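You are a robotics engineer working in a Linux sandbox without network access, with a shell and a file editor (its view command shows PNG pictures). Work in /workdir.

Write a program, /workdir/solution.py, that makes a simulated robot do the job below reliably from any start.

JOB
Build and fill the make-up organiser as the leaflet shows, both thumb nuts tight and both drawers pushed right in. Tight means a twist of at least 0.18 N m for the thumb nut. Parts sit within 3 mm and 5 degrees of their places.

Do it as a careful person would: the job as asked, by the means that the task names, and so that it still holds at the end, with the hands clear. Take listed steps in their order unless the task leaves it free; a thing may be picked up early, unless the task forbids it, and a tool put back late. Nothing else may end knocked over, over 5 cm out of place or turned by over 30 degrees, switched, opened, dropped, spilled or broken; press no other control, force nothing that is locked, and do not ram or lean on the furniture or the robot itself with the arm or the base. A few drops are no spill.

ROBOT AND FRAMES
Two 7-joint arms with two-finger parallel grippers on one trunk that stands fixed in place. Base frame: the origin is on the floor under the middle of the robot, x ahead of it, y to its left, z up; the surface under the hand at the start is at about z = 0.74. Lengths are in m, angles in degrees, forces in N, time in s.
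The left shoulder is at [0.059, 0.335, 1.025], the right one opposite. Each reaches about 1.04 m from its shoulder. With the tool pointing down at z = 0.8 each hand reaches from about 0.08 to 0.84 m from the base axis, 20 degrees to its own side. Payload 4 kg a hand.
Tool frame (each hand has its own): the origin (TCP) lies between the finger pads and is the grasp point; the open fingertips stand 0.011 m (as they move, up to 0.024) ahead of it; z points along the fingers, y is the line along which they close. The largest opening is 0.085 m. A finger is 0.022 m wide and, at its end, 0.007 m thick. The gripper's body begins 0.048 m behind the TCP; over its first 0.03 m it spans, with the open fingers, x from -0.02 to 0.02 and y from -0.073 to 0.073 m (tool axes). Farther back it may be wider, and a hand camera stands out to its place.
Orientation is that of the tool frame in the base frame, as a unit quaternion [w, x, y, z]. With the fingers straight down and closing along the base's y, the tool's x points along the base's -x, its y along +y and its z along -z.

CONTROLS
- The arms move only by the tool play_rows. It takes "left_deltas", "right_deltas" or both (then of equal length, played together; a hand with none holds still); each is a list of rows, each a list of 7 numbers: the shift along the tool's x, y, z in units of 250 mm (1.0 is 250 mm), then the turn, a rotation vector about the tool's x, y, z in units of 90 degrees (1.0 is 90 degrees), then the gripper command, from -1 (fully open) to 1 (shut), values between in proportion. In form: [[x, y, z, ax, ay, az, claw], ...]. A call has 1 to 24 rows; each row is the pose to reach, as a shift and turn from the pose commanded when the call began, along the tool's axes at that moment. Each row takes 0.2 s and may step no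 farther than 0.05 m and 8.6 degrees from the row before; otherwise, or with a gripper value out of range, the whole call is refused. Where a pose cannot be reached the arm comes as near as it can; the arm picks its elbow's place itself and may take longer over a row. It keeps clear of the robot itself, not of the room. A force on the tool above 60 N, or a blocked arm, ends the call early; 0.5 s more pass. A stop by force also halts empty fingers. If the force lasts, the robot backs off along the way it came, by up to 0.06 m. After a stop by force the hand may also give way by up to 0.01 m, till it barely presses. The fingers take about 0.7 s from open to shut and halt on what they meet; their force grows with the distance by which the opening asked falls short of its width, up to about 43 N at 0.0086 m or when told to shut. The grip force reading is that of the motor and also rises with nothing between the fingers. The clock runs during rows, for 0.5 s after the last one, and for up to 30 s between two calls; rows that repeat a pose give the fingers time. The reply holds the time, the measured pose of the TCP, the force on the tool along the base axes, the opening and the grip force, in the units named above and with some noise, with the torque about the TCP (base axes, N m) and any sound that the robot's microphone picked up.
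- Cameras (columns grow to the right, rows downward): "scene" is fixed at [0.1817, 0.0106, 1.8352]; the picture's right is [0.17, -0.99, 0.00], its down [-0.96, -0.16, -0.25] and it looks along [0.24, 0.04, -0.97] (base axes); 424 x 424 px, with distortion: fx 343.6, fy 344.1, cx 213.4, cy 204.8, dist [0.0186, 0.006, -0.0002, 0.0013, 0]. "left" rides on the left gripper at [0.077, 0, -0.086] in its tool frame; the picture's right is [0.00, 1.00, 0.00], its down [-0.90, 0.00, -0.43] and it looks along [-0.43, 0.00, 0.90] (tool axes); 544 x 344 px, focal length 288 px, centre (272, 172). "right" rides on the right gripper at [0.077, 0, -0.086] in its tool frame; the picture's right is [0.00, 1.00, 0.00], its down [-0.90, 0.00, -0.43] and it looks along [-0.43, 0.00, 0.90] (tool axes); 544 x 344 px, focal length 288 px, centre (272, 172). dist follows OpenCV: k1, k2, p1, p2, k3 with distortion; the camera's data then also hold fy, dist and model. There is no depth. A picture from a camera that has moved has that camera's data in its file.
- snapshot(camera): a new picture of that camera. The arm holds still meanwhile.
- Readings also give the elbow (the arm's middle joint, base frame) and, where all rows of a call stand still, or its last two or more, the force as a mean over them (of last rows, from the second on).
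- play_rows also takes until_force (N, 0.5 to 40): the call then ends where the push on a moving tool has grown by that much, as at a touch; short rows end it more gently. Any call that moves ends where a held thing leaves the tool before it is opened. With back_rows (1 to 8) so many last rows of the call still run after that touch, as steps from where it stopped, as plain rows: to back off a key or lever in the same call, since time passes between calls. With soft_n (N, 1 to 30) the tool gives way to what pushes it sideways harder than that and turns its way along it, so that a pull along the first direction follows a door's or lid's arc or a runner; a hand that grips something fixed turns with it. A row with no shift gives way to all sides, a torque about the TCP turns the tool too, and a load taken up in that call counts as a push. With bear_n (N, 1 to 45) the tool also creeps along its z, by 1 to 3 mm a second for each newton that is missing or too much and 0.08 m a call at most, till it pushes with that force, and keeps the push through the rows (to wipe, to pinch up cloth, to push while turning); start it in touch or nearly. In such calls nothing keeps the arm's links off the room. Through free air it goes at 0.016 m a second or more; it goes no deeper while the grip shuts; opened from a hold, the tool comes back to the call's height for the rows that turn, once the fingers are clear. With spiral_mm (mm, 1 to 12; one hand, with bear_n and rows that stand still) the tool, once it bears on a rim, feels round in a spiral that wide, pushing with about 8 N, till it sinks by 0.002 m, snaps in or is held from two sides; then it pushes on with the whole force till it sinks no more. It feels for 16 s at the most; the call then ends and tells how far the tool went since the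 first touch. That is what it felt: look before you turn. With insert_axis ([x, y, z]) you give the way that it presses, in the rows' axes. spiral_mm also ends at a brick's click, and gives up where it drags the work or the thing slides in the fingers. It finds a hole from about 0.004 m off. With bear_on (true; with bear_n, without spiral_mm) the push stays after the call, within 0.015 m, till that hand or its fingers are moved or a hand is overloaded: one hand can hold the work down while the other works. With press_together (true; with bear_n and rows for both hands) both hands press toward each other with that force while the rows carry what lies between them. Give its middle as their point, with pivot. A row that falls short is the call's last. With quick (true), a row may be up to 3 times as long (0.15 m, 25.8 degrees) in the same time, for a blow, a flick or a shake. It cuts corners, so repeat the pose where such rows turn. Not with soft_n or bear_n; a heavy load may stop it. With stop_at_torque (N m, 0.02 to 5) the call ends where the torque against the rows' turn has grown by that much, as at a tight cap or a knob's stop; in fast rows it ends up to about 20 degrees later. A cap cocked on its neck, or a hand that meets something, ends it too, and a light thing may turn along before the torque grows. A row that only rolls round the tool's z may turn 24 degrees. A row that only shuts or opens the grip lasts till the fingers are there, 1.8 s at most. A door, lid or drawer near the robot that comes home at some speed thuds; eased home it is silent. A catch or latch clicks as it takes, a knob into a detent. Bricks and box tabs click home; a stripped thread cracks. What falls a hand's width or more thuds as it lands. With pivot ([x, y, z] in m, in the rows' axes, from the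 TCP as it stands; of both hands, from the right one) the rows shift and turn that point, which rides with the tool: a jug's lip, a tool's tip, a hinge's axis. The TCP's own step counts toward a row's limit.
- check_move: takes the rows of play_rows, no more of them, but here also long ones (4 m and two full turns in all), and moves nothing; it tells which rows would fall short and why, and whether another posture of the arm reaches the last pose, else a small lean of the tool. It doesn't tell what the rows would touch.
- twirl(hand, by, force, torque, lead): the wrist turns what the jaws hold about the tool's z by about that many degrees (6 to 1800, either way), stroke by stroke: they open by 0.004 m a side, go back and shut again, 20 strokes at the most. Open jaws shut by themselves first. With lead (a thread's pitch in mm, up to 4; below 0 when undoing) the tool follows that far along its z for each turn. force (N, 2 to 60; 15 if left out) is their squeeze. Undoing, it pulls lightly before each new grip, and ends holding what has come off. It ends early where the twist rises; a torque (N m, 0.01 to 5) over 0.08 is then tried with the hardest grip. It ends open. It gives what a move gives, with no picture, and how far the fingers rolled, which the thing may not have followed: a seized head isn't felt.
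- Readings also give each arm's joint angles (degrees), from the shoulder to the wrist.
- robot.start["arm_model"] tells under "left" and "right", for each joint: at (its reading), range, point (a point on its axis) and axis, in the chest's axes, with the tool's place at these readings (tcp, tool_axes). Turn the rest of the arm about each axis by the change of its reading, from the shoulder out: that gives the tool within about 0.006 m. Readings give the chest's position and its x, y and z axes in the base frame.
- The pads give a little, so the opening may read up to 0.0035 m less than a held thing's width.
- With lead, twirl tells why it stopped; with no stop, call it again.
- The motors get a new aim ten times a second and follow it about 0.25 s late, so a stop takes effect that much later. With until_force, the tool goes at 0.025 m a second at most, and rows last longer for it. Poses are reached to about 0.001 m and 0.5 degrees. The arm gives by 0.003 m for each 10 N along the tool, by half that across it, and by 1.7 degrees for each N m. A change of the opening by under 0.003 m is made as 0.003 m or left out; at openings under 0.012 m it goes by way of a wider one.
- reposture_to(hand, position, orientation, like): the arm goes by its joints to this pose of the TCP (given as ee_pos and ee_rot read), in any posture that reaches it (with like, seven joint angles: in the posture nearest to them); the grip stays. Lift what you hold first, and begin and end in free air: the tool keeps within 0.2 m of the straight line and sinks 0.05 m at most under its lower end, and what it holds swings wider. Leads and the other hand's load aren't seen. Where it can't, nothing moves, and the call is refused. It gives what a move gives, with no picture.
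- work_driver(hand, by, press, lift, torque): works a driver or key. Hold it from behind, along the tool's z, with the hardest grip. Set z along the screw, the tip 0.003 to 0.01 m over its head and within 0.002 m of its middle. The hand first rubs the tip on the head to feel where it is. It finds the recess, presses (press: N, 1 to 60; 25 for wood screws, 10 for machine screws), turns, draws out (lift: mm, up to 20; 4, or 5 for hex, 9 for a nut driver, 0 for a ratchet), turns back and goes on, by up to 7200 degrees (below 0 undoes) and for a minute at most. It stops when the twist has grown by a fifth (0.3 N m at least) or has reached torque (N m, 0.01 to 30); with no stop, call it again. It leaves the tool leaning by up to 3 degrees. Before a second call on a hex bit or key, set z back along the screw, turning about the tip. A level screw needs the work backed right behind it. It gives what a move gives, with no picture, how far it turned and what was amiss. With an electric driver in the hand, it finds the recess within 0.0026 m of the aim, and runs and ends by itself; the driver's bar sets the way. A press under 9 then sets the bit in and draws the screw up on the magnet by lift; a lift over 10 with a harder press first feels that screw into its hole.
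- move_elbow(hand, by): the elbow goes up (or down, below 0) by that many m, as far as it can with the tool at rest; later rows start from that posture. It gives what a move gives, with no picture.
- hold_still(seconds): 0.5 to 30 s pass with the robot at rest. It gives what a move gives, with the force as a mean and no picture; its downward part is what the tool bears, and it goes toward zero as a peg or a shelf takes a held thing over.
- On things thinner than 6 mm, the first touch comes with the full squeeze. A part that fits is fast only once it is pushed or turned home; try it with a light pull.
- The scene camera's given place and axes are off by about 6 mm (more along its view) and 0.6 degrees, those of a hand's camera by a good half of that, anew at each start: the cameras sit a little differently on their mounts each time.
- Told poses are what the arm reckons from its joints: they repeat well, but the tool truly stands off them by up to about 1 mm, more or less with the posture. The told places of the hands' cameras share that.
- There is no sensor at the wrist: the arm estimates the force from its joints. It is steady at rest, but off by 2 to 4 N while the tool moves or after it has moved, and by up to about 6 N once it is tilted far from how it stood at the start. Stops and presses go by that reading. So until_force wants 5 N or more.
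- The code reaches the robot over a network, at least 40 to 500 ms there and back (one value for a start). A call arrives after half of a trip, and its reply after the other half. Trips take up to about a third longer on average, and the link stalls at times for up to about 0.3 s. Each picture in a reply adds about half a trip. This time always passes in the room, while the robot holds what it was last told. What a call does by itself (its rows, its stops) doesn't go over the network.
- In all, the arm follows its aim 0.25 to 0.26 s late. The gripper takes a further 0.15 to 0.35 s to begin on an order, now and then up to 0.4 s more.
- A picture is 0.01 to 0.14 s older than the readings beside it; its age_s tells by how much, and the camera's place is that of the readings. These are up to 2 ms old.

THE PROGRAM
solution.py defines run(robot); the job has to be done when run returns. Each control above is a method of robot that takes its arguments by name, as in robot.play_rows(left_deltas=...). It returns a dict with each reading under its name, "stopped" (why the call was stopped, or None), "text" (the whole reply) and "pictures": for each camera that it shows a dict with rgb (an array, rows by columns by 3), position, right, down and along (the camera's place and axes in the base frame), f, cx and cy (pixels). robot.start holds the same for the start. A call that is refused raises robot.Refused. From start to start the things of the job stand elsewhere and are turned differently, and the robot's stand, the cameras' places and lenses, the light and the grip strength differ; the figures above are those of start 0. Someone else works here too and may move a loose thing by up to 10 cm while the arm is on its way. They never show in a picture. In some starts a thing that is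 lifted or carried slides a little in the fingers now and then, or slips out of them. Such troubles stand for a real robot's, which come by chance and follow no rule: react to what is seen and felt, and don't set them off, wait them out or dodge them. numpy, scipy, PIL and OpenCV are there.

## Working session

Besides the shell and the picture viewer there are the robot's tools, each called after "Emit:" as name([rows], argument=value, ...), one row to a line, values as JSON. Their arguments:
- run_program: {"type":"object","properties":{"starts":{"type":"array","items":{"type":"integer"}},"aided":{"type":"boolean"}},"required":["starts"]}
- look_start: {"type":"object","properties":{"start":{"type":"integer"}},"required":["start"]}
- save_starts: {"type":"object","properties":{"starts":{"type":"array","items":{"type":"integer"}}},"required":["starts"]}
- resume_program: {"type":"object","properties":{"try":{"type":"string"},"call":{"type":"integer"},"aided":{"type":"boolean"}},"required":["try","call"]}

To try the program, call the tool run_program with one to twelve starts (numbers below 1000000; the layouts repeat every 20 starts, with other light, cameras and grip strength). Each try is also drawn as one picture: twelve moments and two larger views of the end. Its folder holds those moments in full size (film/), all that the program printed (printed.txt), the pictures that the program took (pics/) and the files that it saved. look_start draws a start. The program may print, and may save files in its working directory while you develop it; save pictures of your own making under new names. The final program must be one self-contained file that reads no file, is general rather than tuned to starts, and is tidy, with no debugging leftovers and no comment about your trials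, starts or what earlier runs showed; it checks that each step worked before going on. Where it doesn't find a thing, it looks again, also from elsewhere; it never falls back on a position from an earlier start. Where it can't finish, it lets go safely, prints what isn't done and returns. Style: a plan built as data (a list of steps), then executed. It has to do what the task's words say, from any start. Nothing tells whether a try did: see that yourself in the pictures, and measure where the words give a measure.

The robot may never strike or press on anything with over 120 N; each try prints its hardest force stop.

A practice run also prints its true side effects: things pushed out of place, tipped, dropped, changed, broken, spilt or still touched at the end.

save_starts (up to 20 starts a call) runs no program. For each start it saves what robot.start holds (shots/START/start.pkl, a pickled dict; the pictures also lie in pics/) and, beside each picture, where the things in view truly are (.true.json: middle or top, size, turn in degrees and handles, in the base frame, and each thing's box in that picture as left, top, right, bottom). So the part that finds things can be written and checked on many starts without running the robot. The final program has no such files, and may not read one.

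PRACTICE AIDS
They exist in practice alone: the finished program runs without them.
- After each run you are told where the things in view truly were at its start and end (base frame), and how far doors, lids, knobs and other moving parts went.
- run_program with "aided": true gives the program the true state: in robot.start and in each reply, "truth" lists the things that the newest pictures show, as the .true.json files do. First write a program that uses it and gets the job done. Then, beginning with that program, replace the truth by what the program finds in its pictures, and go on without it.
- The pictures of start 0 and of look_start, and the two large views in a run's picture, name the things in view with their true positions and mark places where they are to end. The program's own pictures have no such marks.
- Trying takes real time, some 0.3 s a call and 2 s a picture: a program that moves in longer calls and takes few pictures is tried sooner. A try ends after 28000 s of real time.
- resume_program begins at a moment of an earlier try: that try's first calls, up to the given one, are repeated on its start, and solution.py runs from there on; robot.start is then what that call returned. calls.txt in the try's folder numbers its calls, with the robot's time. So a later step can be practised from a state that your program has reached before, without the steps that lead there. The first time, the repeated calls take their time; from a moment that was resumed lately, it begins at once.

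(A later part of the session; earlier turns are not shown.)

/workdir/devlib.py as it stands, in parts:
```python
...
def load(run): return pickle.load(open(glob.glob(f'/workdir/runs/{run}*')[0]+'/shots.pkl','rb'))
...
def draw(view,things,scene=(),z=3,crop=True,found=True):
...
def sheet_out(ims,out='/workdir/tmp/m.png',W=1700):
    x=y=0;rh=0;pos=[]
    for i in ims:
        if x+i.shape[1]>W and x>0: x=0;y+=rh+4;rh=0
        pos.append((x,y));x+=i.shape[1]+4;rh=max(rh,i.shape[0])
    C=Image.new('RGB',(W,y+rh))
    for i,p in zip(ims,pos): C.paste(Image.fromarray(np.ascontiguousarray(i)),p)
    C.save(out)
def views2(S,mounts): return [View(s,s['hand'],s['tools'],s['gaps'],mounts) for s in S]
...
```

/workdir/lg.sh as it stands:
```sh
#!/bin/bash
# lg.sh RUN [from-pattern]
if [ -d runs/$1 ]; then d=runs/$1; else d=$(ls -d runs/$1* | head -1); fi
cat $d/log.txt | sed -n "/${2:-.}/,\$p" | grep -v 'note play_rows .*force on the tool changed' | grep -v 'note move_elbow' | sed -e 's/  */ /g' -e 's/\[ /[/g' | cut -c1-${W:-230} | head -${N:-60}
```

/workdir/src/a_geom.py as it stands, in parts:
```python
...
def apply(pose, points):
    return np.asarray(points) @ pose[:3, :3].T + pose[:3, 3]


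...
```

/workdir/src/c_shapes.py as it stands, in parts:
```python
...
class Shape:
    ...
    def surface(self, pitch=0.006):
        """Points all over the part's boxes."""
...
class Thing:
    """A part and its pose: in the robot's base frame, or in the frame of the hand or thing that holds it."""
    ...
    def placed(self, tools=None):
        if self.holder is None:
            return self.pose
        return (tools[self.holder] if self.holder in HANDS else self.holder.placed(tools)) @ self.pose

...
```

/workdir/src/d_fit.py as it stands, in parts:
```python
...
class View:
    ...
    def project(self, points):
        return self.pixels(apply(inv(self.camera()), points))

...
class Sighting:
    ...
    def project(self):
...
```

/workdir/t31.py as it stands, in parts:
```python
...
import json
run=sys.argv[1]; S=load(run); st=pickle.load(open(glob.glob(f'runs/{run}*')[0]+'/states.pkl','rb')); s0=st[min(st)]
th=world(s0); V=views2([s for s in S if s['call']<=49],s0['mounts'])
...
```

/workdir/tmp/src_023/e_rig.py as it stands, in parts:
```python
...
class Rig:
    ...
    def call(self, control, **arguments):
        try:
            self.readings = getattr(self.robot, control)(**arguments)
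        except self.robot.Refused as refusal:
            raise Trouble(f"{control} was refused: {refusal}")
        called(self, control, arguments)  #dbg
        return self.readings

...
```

View /workdir/tmp/m.png

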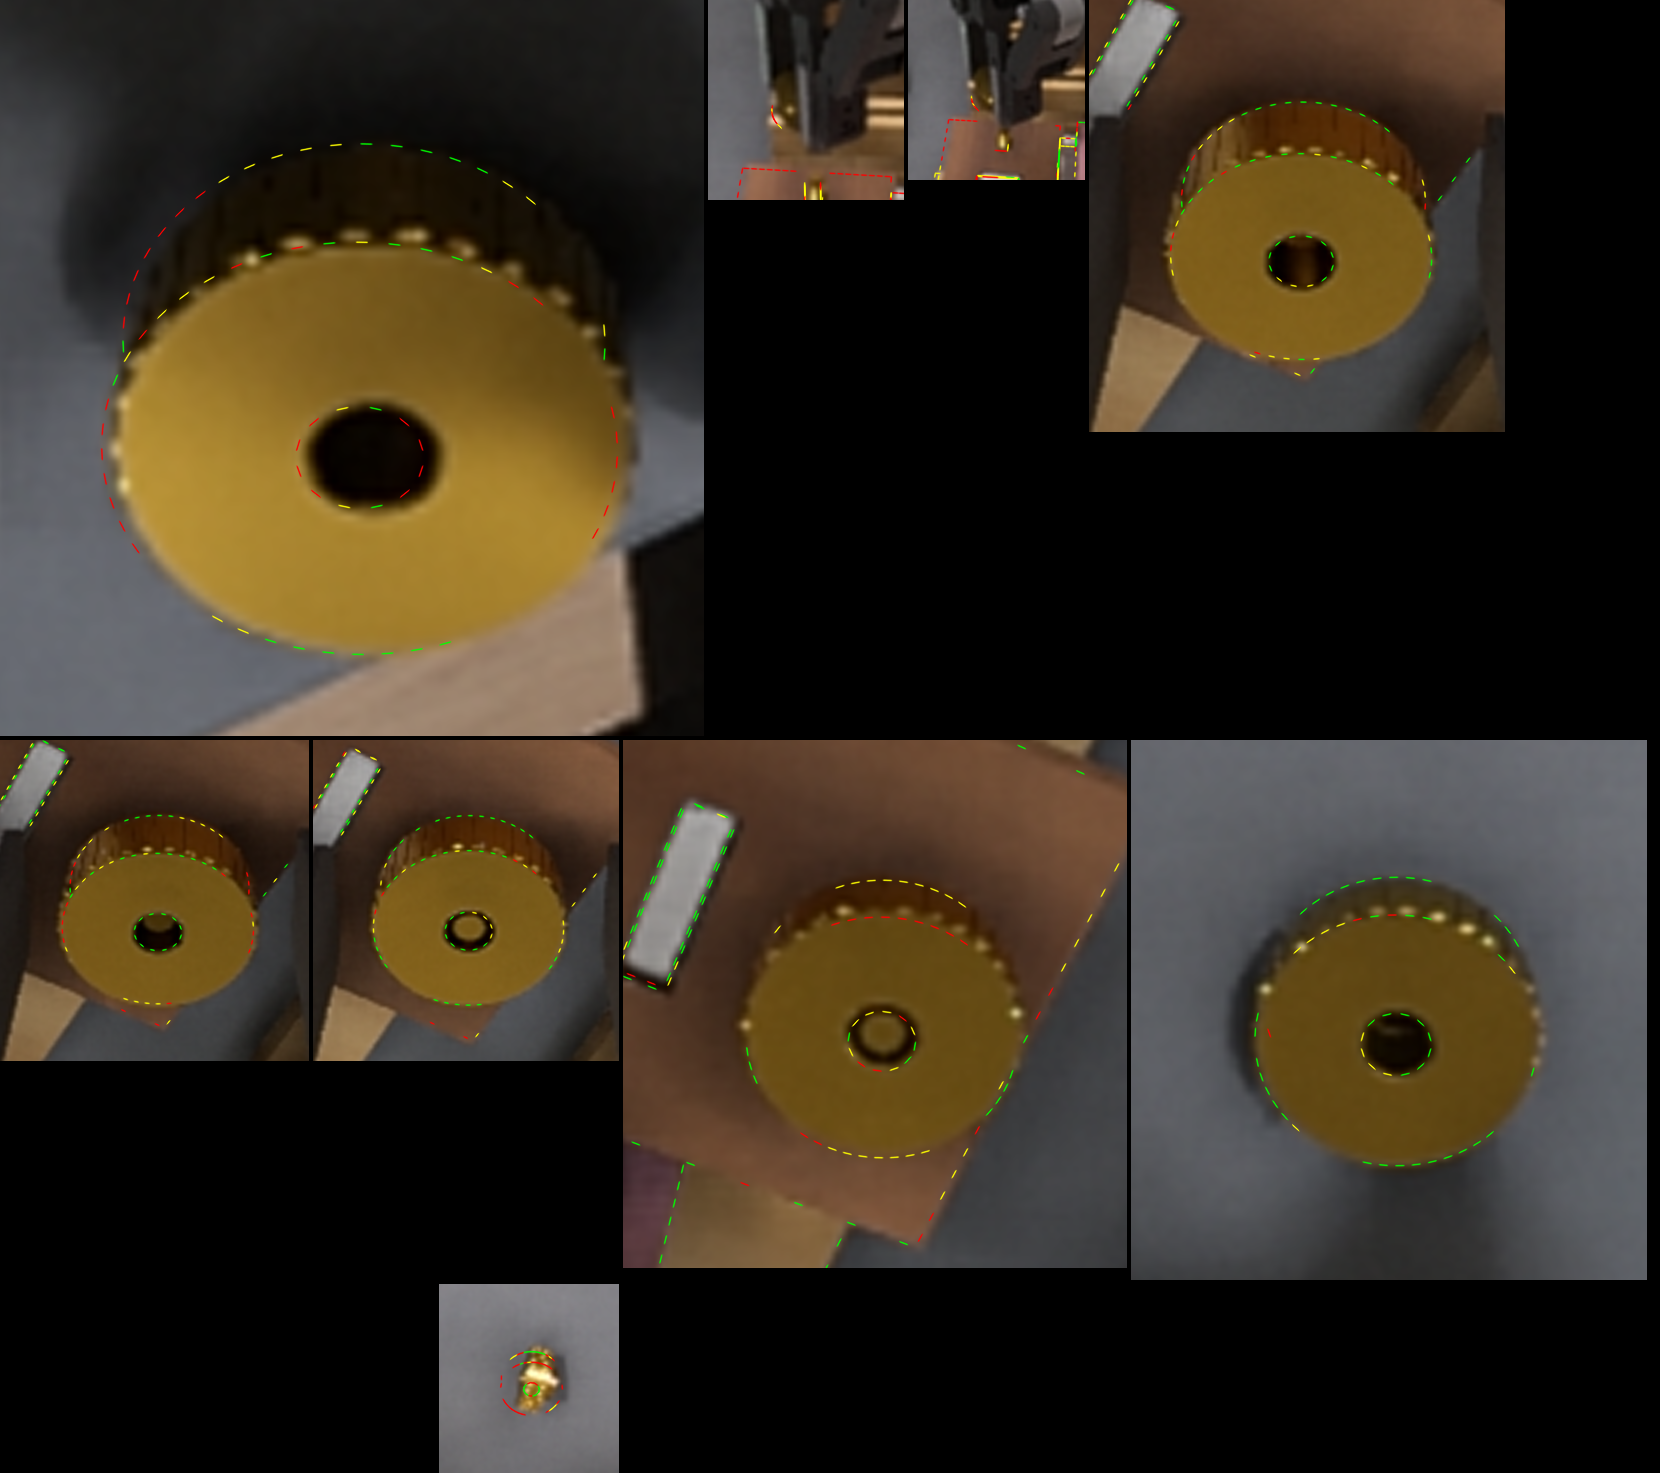

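```bash
cd /workdir && cat devlib.py | cut -c1-260 | head -60
```

```text
import glob,pickle,sys,time
from PIL import Image
for f in sorted(glob.glob('/workdir/src/*.py')): exec(compile(open(f).read(),f,'exec'),globals())
np.set_printoptions(precision=3,suppress=True,linewidth=180)
def quat_R(q): return Rotation.from_quat([q[1],q[2],q[3],q[0]]).as_matrix()
def load(run): return pickle.load(open(glob.glob(f'/workdir/runs/{run}*')[0]+'/shots.pkl','rb'))
def camT(p):
    return frame(p['position'],Rotation.from_matrix(np.array([p['right'],p['down'],p['along']]).T).as_matrix())
def toolT(r,h): return frame(r[h+'_ee_pos'],quat_R(r[h+'_ee_rot']))
def told_mounts(S):
    M={}
    for h in HANDS:
        v=[to_vector(inv(CAMERA_MOUNT)@inv(toolT(s['read'],h))@camT(s)) for s in S if s['hand']==h]
        if v: M[h]=CAMERA_MOUNT@from_vector(np.mean(v,0))
    return M
def mkviews(S,M,mounts):
    V=[]
    for s in S:
        h=s['hand']
        if h+'_ee_pos' in s['read']:
            tools={k:toolT(s['read'],k) for k in HANDS}; gaps={k:s['read'][k+'_finger_gap'] for k in HANDS}
        else:
            tools={k:shift(0,0,3) for k in HANDS}; gaps={k:0.085 for k in HANDS}
        tools[h]=camT(s)@inv(M[h]); V.append(View(s,h,tools,gaps,mounts))
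    return V
def mmdeg(T): v=to_vector(T); return np.r_[v[:3]*1000,np.degrees(v[3:])]
def draw(view,things,scene=(),z=3,crop=True,found=True):
    im=cv2.resize(view.rgb.astype(np.uint8),None,fx=z,fy=z,interpolation=cv2.INTER_CUBIC); allp=[]
    for t in things:
        s=Sighting(t,view,list(scene)+[o for o in things if o not in scene])
        if not len(s.points): continue
        s.search(2); m=s.misses(); allp.append(s.pixels)
        for p,a,e,st in zip(s.pixels,s.along,m,s.strength):
            c=(0,255,0) if st>0 and abs(e)<0.5 else (255,255,0) if st>0 and abs(e)<1 else (255,0,0)
            p0=((p-a*0.7+.5)*z-.5)*16;p1=((p+a*0.7+.5)*z-.5)*16
            cv2.line(im,tuple(int(x) for x in p0),tuple(int(x) for x in p1),c,1,cv2.LINE_AA,4)
    if crop and allp:
        P=np.vstack(allp); lo=np.maximum(P.min(0)-15,0).astype(int)*z; hi=(P.max(0)+15).astype(int)*z
        im=im[lo[1]:hi[1],lo[0]:hi[0]]
    return im[::-1,::-1]
def sheet_out(ims,out='/workdir/tmp/m.png',W=1700):
    x=y=0;rh=0;pos=[]
    for i in ims:
        if x+i.shape[1]>W and x>0: x=0;y+=rh+4;rh=0
        pos.append((x,y));x+=i.shape[1]+4;rh=max(rh,i.shape[0])
    C=Image.new('RGB',(W,y+rh))
    for i,p in zip(ims,pos): C.paste(Image.fromarray(np.ascontiguousarray(i)),p)
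    C.save(out)
def views2(S,mounts): return [View(s,s['hand'],s['tools'],s['gaps'],mounts) for s in S]
def per_line(thing,views,scene=(),radius=2,only=None,minn=8):
    acc={}
    for v in views:
        s=Sighting(thing,v,list(scene))
        if not len(s.points): continue
        s.search(radius); m=s.misses(); J=s.slopes(s.relative)[:,:3]
        for g,j,e,st in zip(s.groups,J,m,s.strength):
            if st>0.5: acc.setdefault(g,[]).append(np.r_[j*MM,e])
    out={}
    for g in sorted(acc):
        a=np.array(acc[g])
```

```bash
cd /workdir && grep -n "runs/" *.py | grep glob | cut -c1-120; sed -i "s#glob.glob(f'/workdir/runs/{run}\*')\[0\]#sorted(glob.glob(f'/workdir/runs/{run}*'),key=len)[0]#g" *.py; sed -i "s#glob.glob(f'runs/{run}\*')\[0\]#sorted(glob.glob(f'runs/{run}*'),key=len)[0]#g" *.py; OMP_NUM_THREADS=1 python vw.py 024_start1 344:nut:8:12 352:nut:2:15 356:nut:2:20 368:nut:3:20 372:nut:2:20 376:nut:2:20 399:nut:2:20 427:nut:2:20 2>&1 | tail -3
```

```text
devlib.py:6:def load(run): return pickle.load(open(glob.glob(f'/workdir/runs/{run}*')[0]+'/shots.pkl','rb'))
dry.py:62:    st=pickle.load(open(glob.glob(f'/workdir/runs/{run}*')[0]+'/states.pkl','rb'))[int(call)]
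dump.py:4:d=glob.glob(f'runs/{sys.argv[1]}*')[0]
mk.py:13:            run,call=a[7:].split(':'); S=pickle.load(open(glob.glob(f'/workdir/runs/{run}*')[0]+'/states.pkl','
t22.py:8:St=pickle.load(open(glob.glob('runs/018*')[0]+'/states.pkl','rb'))
t31.py:3:run=sys.argv[1]; S=load(run); st=pickle.load(open(glob.glob(f'runs/{run}*')[0]+'/states.pkl','rb')); s0=st[min(
t45.py:5:for d in sorted(glob.glob('runs/02[012]_start*')):
t47.py:2:for d in sorted(g for a in sys.argv[1:] for g in glob.glob(f'runs/{a}*')):
t48.py:3:for d in sorted(g for a in sys.argv[1:] for g in glob.glob(f'runs/{a}*')):
t49.py:5:for d in sorted(glob.glob('runs/02[012]_start*')):
t51.py:6:for d in sorted(glob.glob('runs/02[012]_start*')):
```

View /workdir/tmp/m.png

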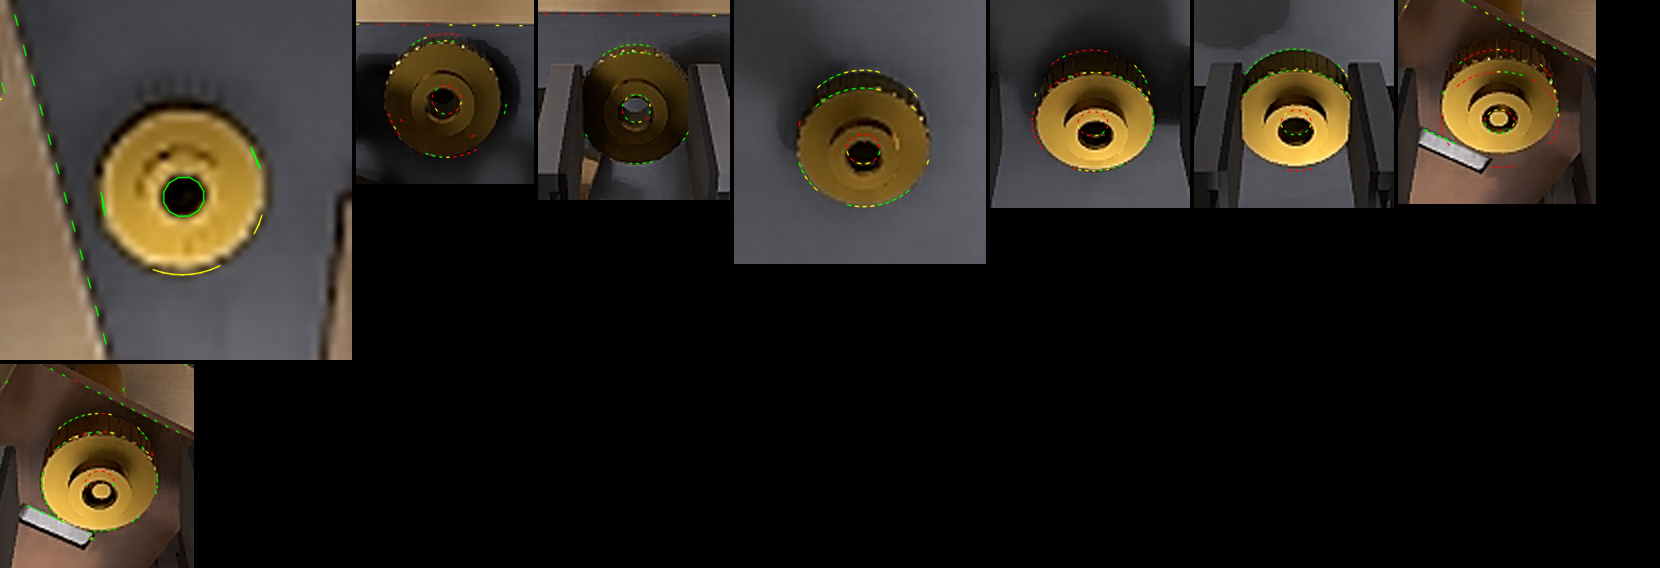

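```bash
cd /workdir && cat > mv2.py <<'E'
"""mv2.py run:call[:kind[:zoom[:pad]]] ... overlays from several runs"""
from devlib import *
ims=[]; C={}
def world(s):
    th=[Thing(k,p,c) for k,c,p,h in s['things']]
    for t,(k,c,p,h) in zip(th,s['things']): t.holder=th[h] if isinstance(h,int) else h
    return th
for a in sys.argv[1:]:
    run,*f=a.split(':'); S=C.setdefault(run,None) or load(run); C[run]=S
    before=f[0].endswith('b'); c=int(f[0].rstrip('b')); i=min(range(len(S)),key=lambda i:abs(S[i]['call']-c)); s=S[i]
    nxt=next((x for x in S[i:] if x['call']>s['call']+1),s); th=world(s if before else nxt); v=views2([s],s['mounts'])[0]
    kind=f[1] if len(f)>1 else ''; z=int(f[2]) if len(f)>2 else 1; pad=int(f[3]) if len(f)>3 else 30
    sel=[t for t in th if t.kind==kind]
    if sel:
        sel=[min(sel,key=lambda t:np.linalg.norm(v.project(apply(t.placed(v.tools),t.shape.middle))-v.centre))]
        px=v.project(apply(sel[0].placed(v.tools),sel[0].shape.surface(.01))); lo=np.maximum(px.min(0)-pad,0).astype(int)*z; hi=np.maximum(px.max(0)+pad,5).astype(int)*z
    im=draw(v,sel if kind else [t for t in th if len(t.shape.points)],th,z=z,crop=False)[::-1,::-1]
    if sel: im=im[lo[1]:hi[1],lo[0]:hi[0]]
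    if im.size: ims.append(im)
sheet_out(ims,W=1400)
E
for x in "4 743" "6 348" "6 489" "7 341" "9 461" "11 400" "8 331" "8 617"; do set -- $x; echo "## $x"; awk -F'|' -v c=$2 '$1+0>=c' runs/024_start$1/log.txt | grep -E 'refind|trouble [^dc]|grasp|located' | sed -e 's/  */ /g' -e 's/\[ /[/g' -e 's/moved.*//' | cut -c1-150 | head -7; done
```

```text
## 4 743
761| located False 0.04 0.46 [322.4 278.44 752.22 80.75 -47.18 -47.18]
761| located True 0.57 0.74 [526.4 -92.74 765.34 -113.02 -24.57 -7.93]
761| located True 0.59 0.78 [529.98 -96.55 762.63 -71.48 -116.26 -53.62]
761| located True 0.45 0.75 [530.6 -80.9 759.11 54.41 -48.38 80.52]
761| located True 0.46 0.83 [526.48 -81.64 759.69 43.81 -60.48 102.85]
761| refind nut [526.48 -81.64 759.69 43.81 -60.48 102.85] 
761| !! trouble there is no way to bring a nut to its place
## 6 348
365| located False 0.64 0.8 [704.43 -250.37 739.99 -0. 0. 78.52]
365| refind nut [704.43 -250.37 739.99 -0. 0. 78.52] 
374| grasp right nut err [0.65 -0.07 -0.23 0. -0. -0.13] gap 0.0256 26 [0. 0. 26.83 46.59 -173.87 -0. ]
396| grasp left nut err [0.63 -0.08 0.17 0.1 -0.07 0.25] gap 0.0256 26 [0. 0. 26.83 46.59 -173.87 -0. ]
408| !! trouble the nut can't be brought to its place in this grip
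416| grasp left nut err [0.88 -0.48 0.66 -0.03 0.01 -0.08] gap 0.0248 26 [0. 0. 26.83 142.8 -109.58 0. ]
427| !! trouble the nut can't be brought to its place in this grip
## 6 489
508| located False 0.0 0.0 [679.93 -27.61 751.98 -0.4 1.12 -171.67]
508| located True 0.43 0.72 [731.51 -119.86 764.06 -73.84 72.04 56.26]
508| located True 0.42 0.52 [735.19 -98.93 763.08 64.52 -50.17 20.92]
508| located True 0.44 0.76 [730.89 -119.54 765.09 -72.58 72.84 56.86]
508| located True 0.41 0.7 [726.51 -167.63 758.65 -80.74 81.05 51.39]
508| refind nut [730.89 -119.54 765.09 -72.58 72.84 56.86] 
508| !! trouble there is no way to bring a nut to its place
## 7 341
359| located False 0.62 0.92 [528.29 -270.37 740. -0. 0. 3.84]
359| refind nut [528.29 -270.37 740. -0. 0. 3.84] 
368| grasp right nut err [0.42 0.3 -0.26 0.14 0.06 -0.08] gap 0.026 26 [0. 0. 26.83 46.59 173.87 0. ]
408| !! trouble there is no way to bring a nut to its place
420| refind nut [527.43 -270.94 740.1 0. 0. 3.84] 
420| !! trouble there is no way to bring a nut to its place
431| refind nut [527.52 -270.89 740.17 0. -0. 3.84] 
## 9 461
480| located False 0.02 0.43 [370.49 -3.35 752.22 40.3 102.09 102.09]
480| located True 0.34 0.34 [532.02 -89.83 764.25 40.45 -29.8 -100.72]
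480| located True 0.43 0.74 [615.44 -135.93 740.26 50.27 -74.54 49.79]
480| located True 0.46 0.65 [610.14 -157.86 765.84 -78.05 57.86 60.55]
480| located True 0.42 0.6 [609.55 -157.05 763.58 -72.87 57.66 63.38]
480| refind nut [615.44 -135.93 740.26 50.27 -74.54 49.79] 
480| !! trouble there is no way to bring a nut to its place
## 11 400
416| located False 0.29 0.56 [508.85 -235.14 740. -0. -0. 68.28]
416| located True 0.37 0.31 [503.58 0.23 763.08 -57.3 -47.94 159.36]
416| located True 0.36 0.43 [518.5 -0.63 749.77 -4.07 -40.23 13.34]
416| located True 0.35 0.63 [511.82 -1.23 755.68 -16.42 147.26 -63.72]
416| located True 0.37 0.34 [517.29 -0.4 748.52 12.03 -31.71 -36.23]
416| refind nut [508.85 -235.14 740. -0. -0. 68.28] 
420| !! trouble the nut isn't where it was
## 8 331
347| located False 0.12 0.35 [551.73 187.72 740. 0. -0. 90.66]
347| located True 0.5 0.95 [562.6 156.84 818.89 -31.45 -172.48 3.79]
347| refind nut [562.6 156.84 818.89 -31.45 -172.48 3.79] 
358| grasp right nut err [-0.04 -0.23 0.38 -0.14 0.2 0. ] gap 0.026 26 [6.32 -3.65 -12.05 -26.1 6.99 148.02]
375| grasp left nut err [2.11 -0.29 -1.03 0.28 -0.37 0.32] gap 0.0255 26 [0. 0. 26.83 90. -155.88 -0. ]
430| !! trouble the thumb nut 1 doesn't get tight
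463| !! trouble the thumb nut 1 doesn't get tight
## 8 617
633| located False 0.7 0.84 [509.11 -470.15 739.99 -0. 0. -81.84]
633| refind nut [509.11 -470.15 739.99 -0. 0. -81.84] 
642| grasp right nut err [1.1 -0.16 0.77 -0.1 0.05 0.04] gap 0.0248 26 [0. 0. 26.83 173.87 46.59 0. ]
694| !! trouble the thumb nut 2 doesn't get tight
727| !! trouble the thumb nut 2 doesn't get tight
760| !! trouble the thumb nut 2 doesn't get tight
793| !! trouble the thumb nut 2 doesn't get tight
```

```bash
cd /workdir && OMP_NUM_THREADS=1 python mv2.py 024_start4:761:nut:3:40 024_start4:756:nut:3:40 024_start6:508:nut:3:40 024_start6:503:nut:3:40 024_start9:480:nut:3:40 024_start9:475:nut:3:40 024_start11:416:nut:3:40 024_start11:411:nut:3:40  024_start8:378:nut:2:40 024_start7:420:nut:2:90; N=32 W=150 ./lg.sh 024_start7 '368|.*grasp'| tail -22
```

```text
385| measure nut 2 0.9 held [0.64 -0.12 0.21 -0.05 -2.07 -0. ] 0.026
386| advance [0. 0. 5.] stopped [0.1 0.37 5.9 0.05 0.18 0.03] [0.2, -0.5, 1.2]
387| == checkpoint let go thumb nut 1 clock 622.2 real 645
391| note twirl right None ['fingers rolled: 720.0', 'strokes: 6']
393| base 0.89 [0.53 -0.19 -0.1 0.03 0.03 -0.21]
393| inspect thumb nut 1 0.69 1.0 [-0.14 0.43 3.41 1.18 -0.61 0. ]
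395| note twirl right None ['fingers rolled: 720.0', 'strokes: 6']
397| base 0.91 [-0.09 0.24 -0.15 0.04 0.02 0.05]
397| inspect thumb nut 1 0.88 0.98 [-0.29 -0.19 2.51 1.97 -1.14 -0. ]
399| note twirl right None ['fingers rolled: 720.0', 'strokes: 6']
401| base 0.91 [-0.11 -0.13 0.18 0.02 -0. 0.03]
401| inspect thumb nut 1 1.0 0 [-0.37 -0.1 -0.01 0.43 -0.04 -0. ]
403| note twirl right the twist at the wrist rose to the torque asked for ['fingers rolled: 32.0', 'strokes: 2', 'stopped: the twist at the wrist rose
405| base 0.86 [-0.39 0.45 0.06 -0.02 -0.04 0.36]
405| inspect thumb nut 1 1.0 0 [-0.06 0.4 0.1 0.49 0.11 0. ]
408| base 0.88 [0.38 -0.32 -0.01 -0.02 -0.06 -0.13]
408| inspect thumb nut 1 0.85 0.98 [-0.34 0.51 1.34 3.2 0.5 -0. ]
408| == checkpoint thumb nut 2 clock 833.6 real 767
408| doubt nut gold
408| !! trouble there is no way to bring a nut to its place
408| == checkpoint trouble clock 833.6 real 810
420| below 0.92 [-0.89 -0.51 0.1 0. 0. 0. ]
```

View /workdir/tmp/m.png

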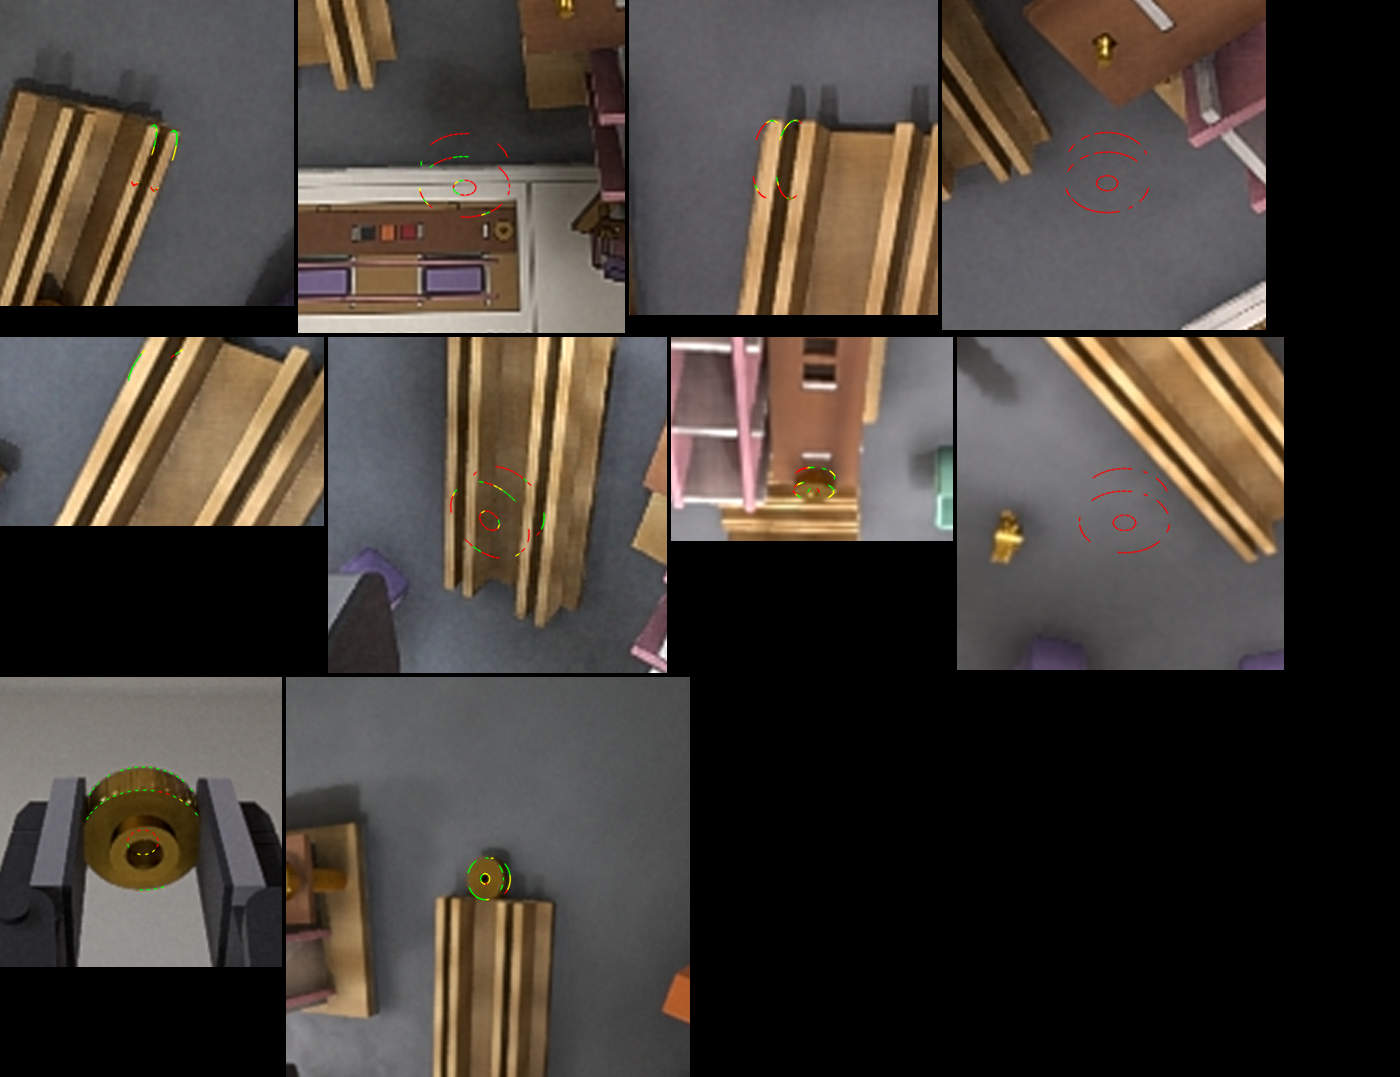

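```bash
cd /workdir && OMP_NUM_THREADS=1 python mv2.py 024_start5:190:wall:2:50 024_start5:186:wall:2:50 024_start10:194:wall:2:50 024_start10:189:wall:2:50 024_start2:313:deck:1:50 024_start5:453:deck:1:50 024_start9:717:drawer:2:60 024_start9:690:drawer:1:40;  for x in "10 179" "5 413" "9 659"; do set -- $x; echo "## $x"; awk -F'|' -v c=$2 '$1+0>=c' runs/024_start$1/log.txt | grep -E 'refind|trouble [^dc]|grasp|refit|measure' | sed -e 's/  */ /g' -e 's/\[ /[/g' -e 's/moved.*//' | cut -c1-150 | head -9; done
```

```text
## 10 179
194| refind wall [658. 184.51 756.35 74.3 68.19 -93.82] 
194| !! trouble there is no way to bring a wall to its place
204| refind wall [658.14 184.77 756.3 74.16 68.28 -93.71] 
204| !! trouble there is no way to bring a wall to its place
214| refind wall [658.29 184.68 756.22 74.26 68.23 -93.8 ] 
214| !! trouble there is no way to bring a wall to its place
225| refind wall [658.55 184.83 756.29 74.36 68.16 -93.89] 
225| !! trouble there is no way to bring a wall to its place
235| refind wall [658.25 184.72 756.14 74.23 68.24 -93.78] 
## 5 413
432| refind deck [552.02 174.96 751. 0. -0. -68.37] 
436| refit deck 0.51 [0.88 -0.5 0.06 0. 0. -0.03]
440| refit deck 0.42 [0.98 1.4 0.16 0. 0.01 0.32]
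441| !! trouble the deck isn't where it was
453| refind deck [553.71 175.34 749.3 13.91 -9.58 -67.95] 
453| !! trouble there is no way to bring a deck to its place
463| refind deck [553.55 175.35 749.3 13.95 -9.61 -67.91] 
463| !! trouble there is no way to bring a deck to its place
474| refind deck [553.29 175.72 749.32 13.99 -9.63 -67.9 ] 
## 9 659
678| refind drawer [389.15 128.61 780.2 -122.57 -7.84 -123.99] 
682| refit drawer 0.69 [-2.45 -1.18 -1.04 0.07 0.04 -0. ]
686| refit drawer 0.51 [-0.04 0.61 -0.03 0.26 0.02 0. ]
687| grasp left drawer err [0.35 0.16 0.68 -0.12 0.13 -0.27] gap 0.0579 58 [42.33 0. 19. -0. -90. -0. ]
690| measure drawer 1 0.38 held [0.26 -0.45 0.13 0.16 0.34 0.02] 0.0579
690| !! trouble the drawer isn't in the hand as it was
695| measure drawer 1 0.83 held [-0.14 0.01 11.87 0. -65.32 0.07] 0.0579
698| !! trouble there is no free way for the right hand
703| measure drawer 1 0.69 held [-0.77 -0.01 11.93 0.01 -65.86 -0.04] 0.0579
```

View /workdir/tmp/m.png

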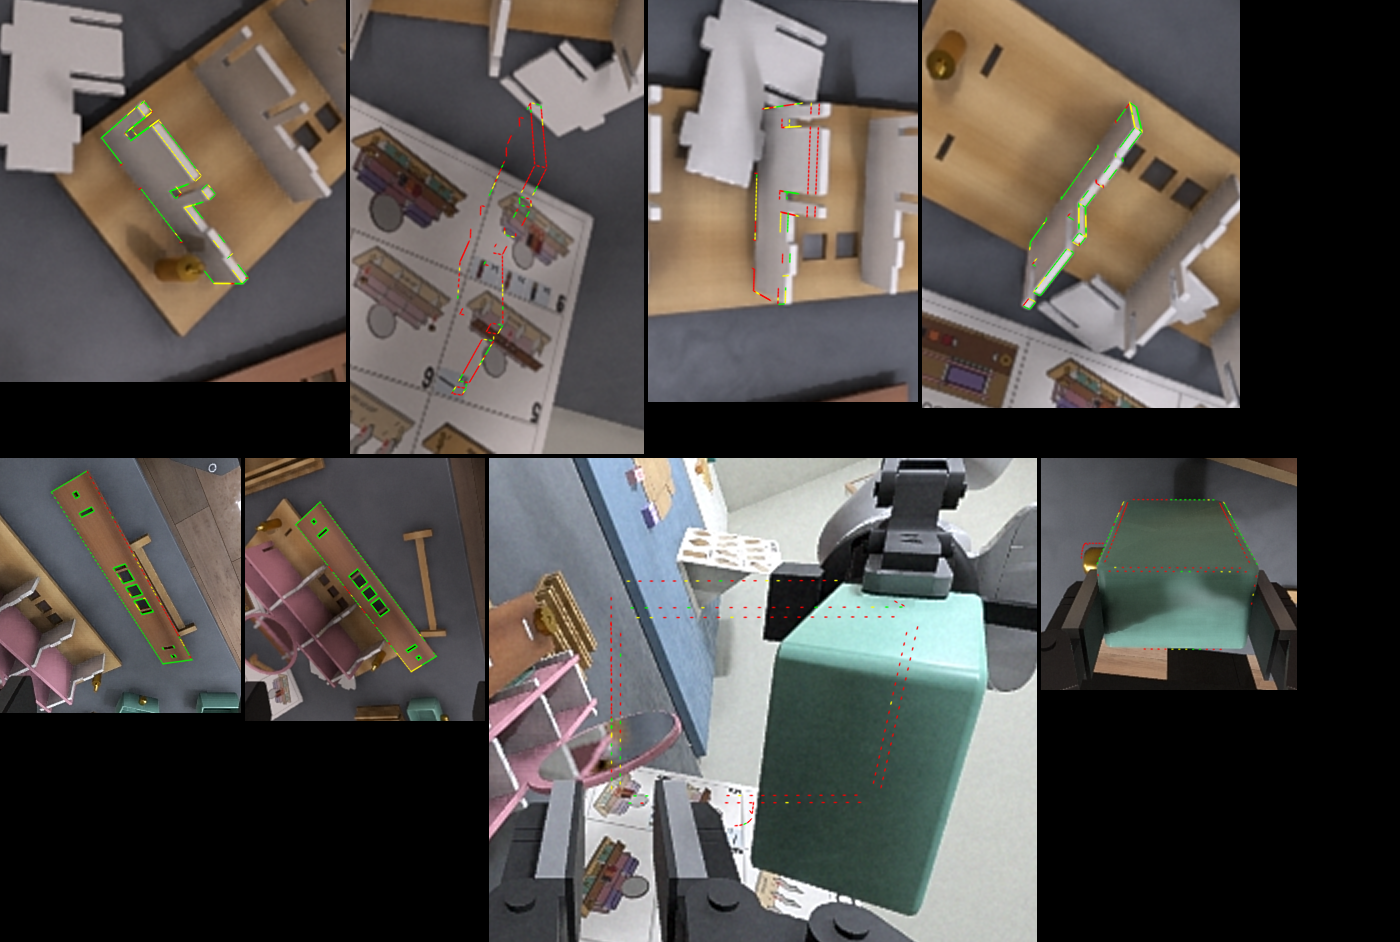

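```bash
cd /workdir && for x in "1 519 524" "3 452 458" "3 721 726" "8 1052 1057" "9 847 853"; do set -- $x; echo "## $x"; awk -F'|' -v c=$2 -v e=$3 '$1+0>=c && $1+0<=e' runs/024_start$1/log.txt | grep -v checkpoint | sed -e 's/  */ /g' -e 's/\[ /[/g' | cut -c1-220 | head -8; done; grep -n "passed its limit" runs/024_start11/log.txt | cut -c1-200; head -3 runs/024_start11/calls.log | cut -c1-300
```

```text
## 1 519 524
519| short right [0.25 -0. -8.1 -0.19 0.26 0. ] [22.7, 60.7, -5.3, 45.0, 5.3, 74.2, 2.8]
520| short right [0.59 0.19 -8. 0.25 0.38 -0.11] [22.5, 60.8, -5.5, 44.8, 5.1, 74.3, 3.1]
521| short right [0.83 -0.02 -8. -0.08 -0.18 -0. ] [22.8, 61.4, -5.3, 43.6, 5.2, 75.4, 2.9]
521| !! trouble the right arm didn't get where it should
522| short right [0.83 -0.02 -7.9 -0.22 0.37 0.11] [22.8, 60.9, -5.3, 44.7, 5.3, 74.3, 2.8]
523| short right [1.05 -0.01 -7.9 -0.22 0.37 0.11] [22.7, 61.1, -5.3, 44.4, 5.3, 74.5, 2.8]
524| note play_rows right stopped in row 1 (right hand): the force on the tool passed its limit at 61 N (the readings are from after the stop); the commanded pose is now the measured one ['stops so far: 1, the hardest at
524| !! trouble the right arm was stopped: stopped in row 1 (right hand): the force on the tool passed its limit at 61 N (the readings are from after the stop); the commanded pose is now the measured one
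## 3 452 458
452| base 0.96 [0.26 0.28 0.13 -0.06 -0.02 0.28]
452| inspect thumb nut 1 0.92 0 [-0.33 1.49 -0.2 -0.11 -0.11 -0. ]
453| short left [0.51 -0.62 -7.66 0.08 0.11 0. ] [18.1, 47.1, -2.9, 74.6, 2.7, 58.3, 3.9]
454| short left [0.55 -0.53 -7.56 0.13 0.33 0. ] [18.1, 47.0, -3.0, 74.8, 2.8, 57.9, 3.9]
455| short left [0.73 -0.62 -7.56 -0.01 0.25 0. ] [18.0, 47.2, -3.0, 74.5, 2.7, 58.2, 4.0]
455| !! trouble the left arm didn't get where it should
456| short left [1. -0.52 -7.46 0.14 -0.14 0. ] [18.1, 47.4, -2.9, 74.1, 2.8, 58.7, 3.9]
457| short left [0.91 -0.48 -7.36 0.26 0.42 -0. ] [18.1, 47.2, -2.9, 74.7, 2.8, 57.9, 3.8]
## 3 721 726
721| note play_rows right None ['stops so far: 4, the hardest at 66 N']
721| grasp right cup err [0.21 -0.41 0.26 -0.11 0.23 0.25] gap 0.0364 36 [0. 0. 106.96 0. 180. 0. ]
722| note play_rows right None ['stops so far: 4, the hardest at 66 N']
723| note hold_still None None ['stops so far: 4, the hardest at 66 N']
724| measure cup 1 0.91 held [0.38 -0.08 -0.27 -0.07 0.05 0.01] 0.0364
725| note play_rows right stopped in row 4 (right hand): the held thing left the tool; the commanded pose is now the measured one ['stops so far: 4, the hardest at 66 N', 'stopped in row 4 (right hand): the held thing le
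725| !! trouble the right arm was stopped: stopped in row 4 (right hand): the held thing left the tool; the commanded pose is now the measured one
726| note hold_still None None ['heard: thud', 'stops so far: 4, the hardest at 66 N']
## 8 1052 1057
1054| refit drawer 0.78 [-0.49 0.47 0.28 0.06 -0.02 0.94]
1055| grasp left drawer err [0.41 0.4 0.22 -0.09 0.32 -1.19] gap 0.0145 15 [-4.21 -42. 35.72 119.27 119.27 15.7 ]
1056| note play_rows left stopped in row 3 (left hand): the held thing left the tool; the commanded pose is now the measured one ['stopped in row 3 (left hand): the held thing left the tool; the commanded pose is now the
1056| !! trouble the left arm was stopped: stopped in row 3 (left hand): the held thing left the tool; the commanded pose is now the measured one
1057| doubt drawer green
## 9 847 853
850| refit cup 0.92 [0.13 -2.65 0.27 -0.01 0.01 0.03]
851| grasp left cup err [-0.37 2.81 0.02 0.06 0.12 0.18] gap 0.0365 36 [2.77 0. 106.72 179.32 0. -15.69]
852| note play_rows left stopped in row 3 (left hand): the held thing left the tool; the commanded pose is now the measured one ['stopped in row 3 (left hand): the held thing left the tool; the commanded pose is now the 
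852| !! trouble the left arm was stopped: stopped in row 3 (left hand): the held thing left the tool; the commanded pose is now the measured one
853| doubt cup purple
296:498|    note play_rows right stopped in row 7 (right hand): the force on the tool passed its limit at 83 N (the readings are from after the stop); the commanded pose is now the measured one ['stop
1 1.0 play_rows left {'left_deltas': 2} p[433.9, 150.5, 1130.4] F[0.0, -0.6, -0.9] M[0.15, 0.02, -0.09] g0.0852/0.1 q[-2, 18, -40, 74, 11, 92, 144]  
2 6.2 reposture_to left {} p[387.5, 580.2, 1109.6] F[2.4, -1.0, -1.3] M[0.42, 0.26, -0.15] g0.0852/0.0 q[-47, 1, 5, 99, -22, 66, 59]  
3 7.6 play_rows right {'right_deltas': 4} p[500.5, -212.4, 1130.5] F[-1.1, -0.5, -0.2] M[0.28, -0.03, 0.04] g0.0852/0.0 q[-14, 27, -52, 66, 21, 96, 148]  
```

```bash
cd /workdir && awk -F'|' '$1+0>=464 && $1+0<=501' runs/024_start11/log.txt | grep -v checkpoint | sed -e 's/  */ /g' -e 's/\[ /[/g' | cut -c1-170; awk '$1>=493 && $1<=499' runs/024_start11/calls.log | cut -c1-170;  awk -F'|' '$1+0>=726 && $1+0<=785' runs/024_start3/log.txt | grep -v -E 'checkpoint|note' | sed -e 's/  */ /g' -e 's/\[ /[/g' | cut -c1-150 | head -20; awk '$1>=724 && $1<=726' runs/024_start3/calls.log | cut -c1-170
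```

```text
467| refit nut 0.95 [-0. -0.44 0.11 -0.4 -0. -0.01]
471| refit nut 0.94 [0.05 2.88 -0.26 -0.28 -0. -0.01]
472| grasp right nut err [-2.91 -0.15 0.23 -0.07 0.06 0.34] gap 0.0132 13 [19.29 0. 6.5 69.28 -69.28 -69.28]
475| not in sight nut
478| not in sight nut
482| !! trouble the nut can't be brought to its place in this grip
485| refit nut 0.52 [-2.38 -1.56 -0.24 -5.06 -0.01 -0.13]
489| refit nut 0.66 [0.02 -2.72 0.4 4.07 0. 0.1 ]
490| grasp right nut err [3.15 0.77 0.29 -0.06 0.25 -4.04] gap 0.0132 13 [19.29 0. 6.5 69.28 -69.28 -69.28]
493| slide? 0.18 0.37 [-5.22 0.27 -8.41 0.02 14.53 0.03]
493| no slide 0.37 0.37 [11.2 -0.03 1.33 0.07 -57.53 0.01]
493| measure nut 1 0.37 held [-1.91 0.8 -8.99 -0.01 14.84 0.07] 0.0132
493| !! trouble the nut isn't in the hand as it was
497| no slide 0.32 0.38 [2.51 -0.21 -6.67 0.02 -0.48 -0.02]
497| slide? 0.32 0.68 [-8.51 -1.18 -0.55 -0.06 51.62 -0.11]
497| measure nut 1 0.68 held [-17.16 -0.26 -4.34 -0.01 66.39 -0.03] 0.0132
498| note play_rows right stopped in row 7 (right hand): the force on the tool passed its limit at 83 N (the readings are from after the stop); the commanded pose is now 
499| note play_rows right stopped in row 2 (right hand): the force on the tool changed by as much as was asked; the commanded pose now lies on the row's line, as far alon
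500| note play_rows right None ['stops so far: 1, the hardest at 83 N']
501| note play_rows right None ['stops so far: 1, the hardest at 83 N']
501| !! trouble the nut can't be brought to its place in this grip
494 1077.1 hold_still None {'seconds': 1}  
495 1081.0 play_rows right {'right_deltas': 4} p[502.8, -233.1, 790.1] F[0.9, -1.2, 0.4] M[0.13, -0.05, 0.13] g0.0132/21.9 q[27, 37, 8, 112, 20, 26, 91]  
496 1082.2 hold_still None {'seconds': 0.5}  
498 1086.1 play_rows right {'right_deltas': 7} p[504.9, -233.0, 789.7] F[4.1, -1.9, -0.8] M[0.56, -0.08, -0.54] g0.0132/22.2 q[80, 66, 50, 116, 29, 21, 51] stopped in row
499 1087.2 play_rows right {'right_deltas': 20, 'until_force': 5} p[505.2, -230.7, 789.4] F[1.4, -0.5, -0.6] M[-0.24, -0.28, -0.18] g0.0132/21.4 q[80, 66, 50, 117, 29, 20
726| doubt cup purple
739| below 0.13 [3.84 -1.71 -0.88 0.33 -1.03 1.07]
739| located False 0.02 0.23 [293.43 -485.45 740. 0. -0. 1.31]
739| located True 0.03 0.28 [293.36 -511.3 840.78 -157.39 -9.63 58.49]
739| located True 0.03 0.2 [229.94 -500.33 770.19 -58.17 -6.21 -160.07]
739| located True 0.03 0.29 [293.14 -520.23 839.52 6.16 -137.88 -22.16]
739| located True 0.04 0.22 [230.48 -495.25 773.01 -0.53 39.3 10.81]
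781| below 0.09 [4.49 -1.44 -0.78 0.65 -1.36 0.53]
781| located False 0.03 0.45 [582.53 1003.64 740. -0. -0. -89.98]
781| located True 0.1 0.73 [577.58 941.75 827.84 -92.04 73.07 29.84]
781| located True 0.11 0.7 [565.42 950.03 804.88 -12.71 -97.58 143.52]
781| located True 0.1 0.7 [575.64 983.76 792.98 -107.15 15.52 -12.78]
781| located True 0.13 0.64 [558.99 887.3 857.49 -93.54 71.81 30.96]
781| !! missing cup
781| doubt cup purple
781| !! trouble the cup is nowhere to be seen
725 1865.7 play_rows right {'right_deltas': 18} p[403.8, -459.0, 960.6] F[0.6, -0.6, -1.6] M[-0.01, 0.04, 0.27] g0.0/30.6 q[-26, 14, -6, 108, 2, 58, 131] stopped in row 4
726 1867.3 hold_still None {'seconds': 1}  ['heard: thud', 'stops so far: 4, the hardest at 66 N']
```

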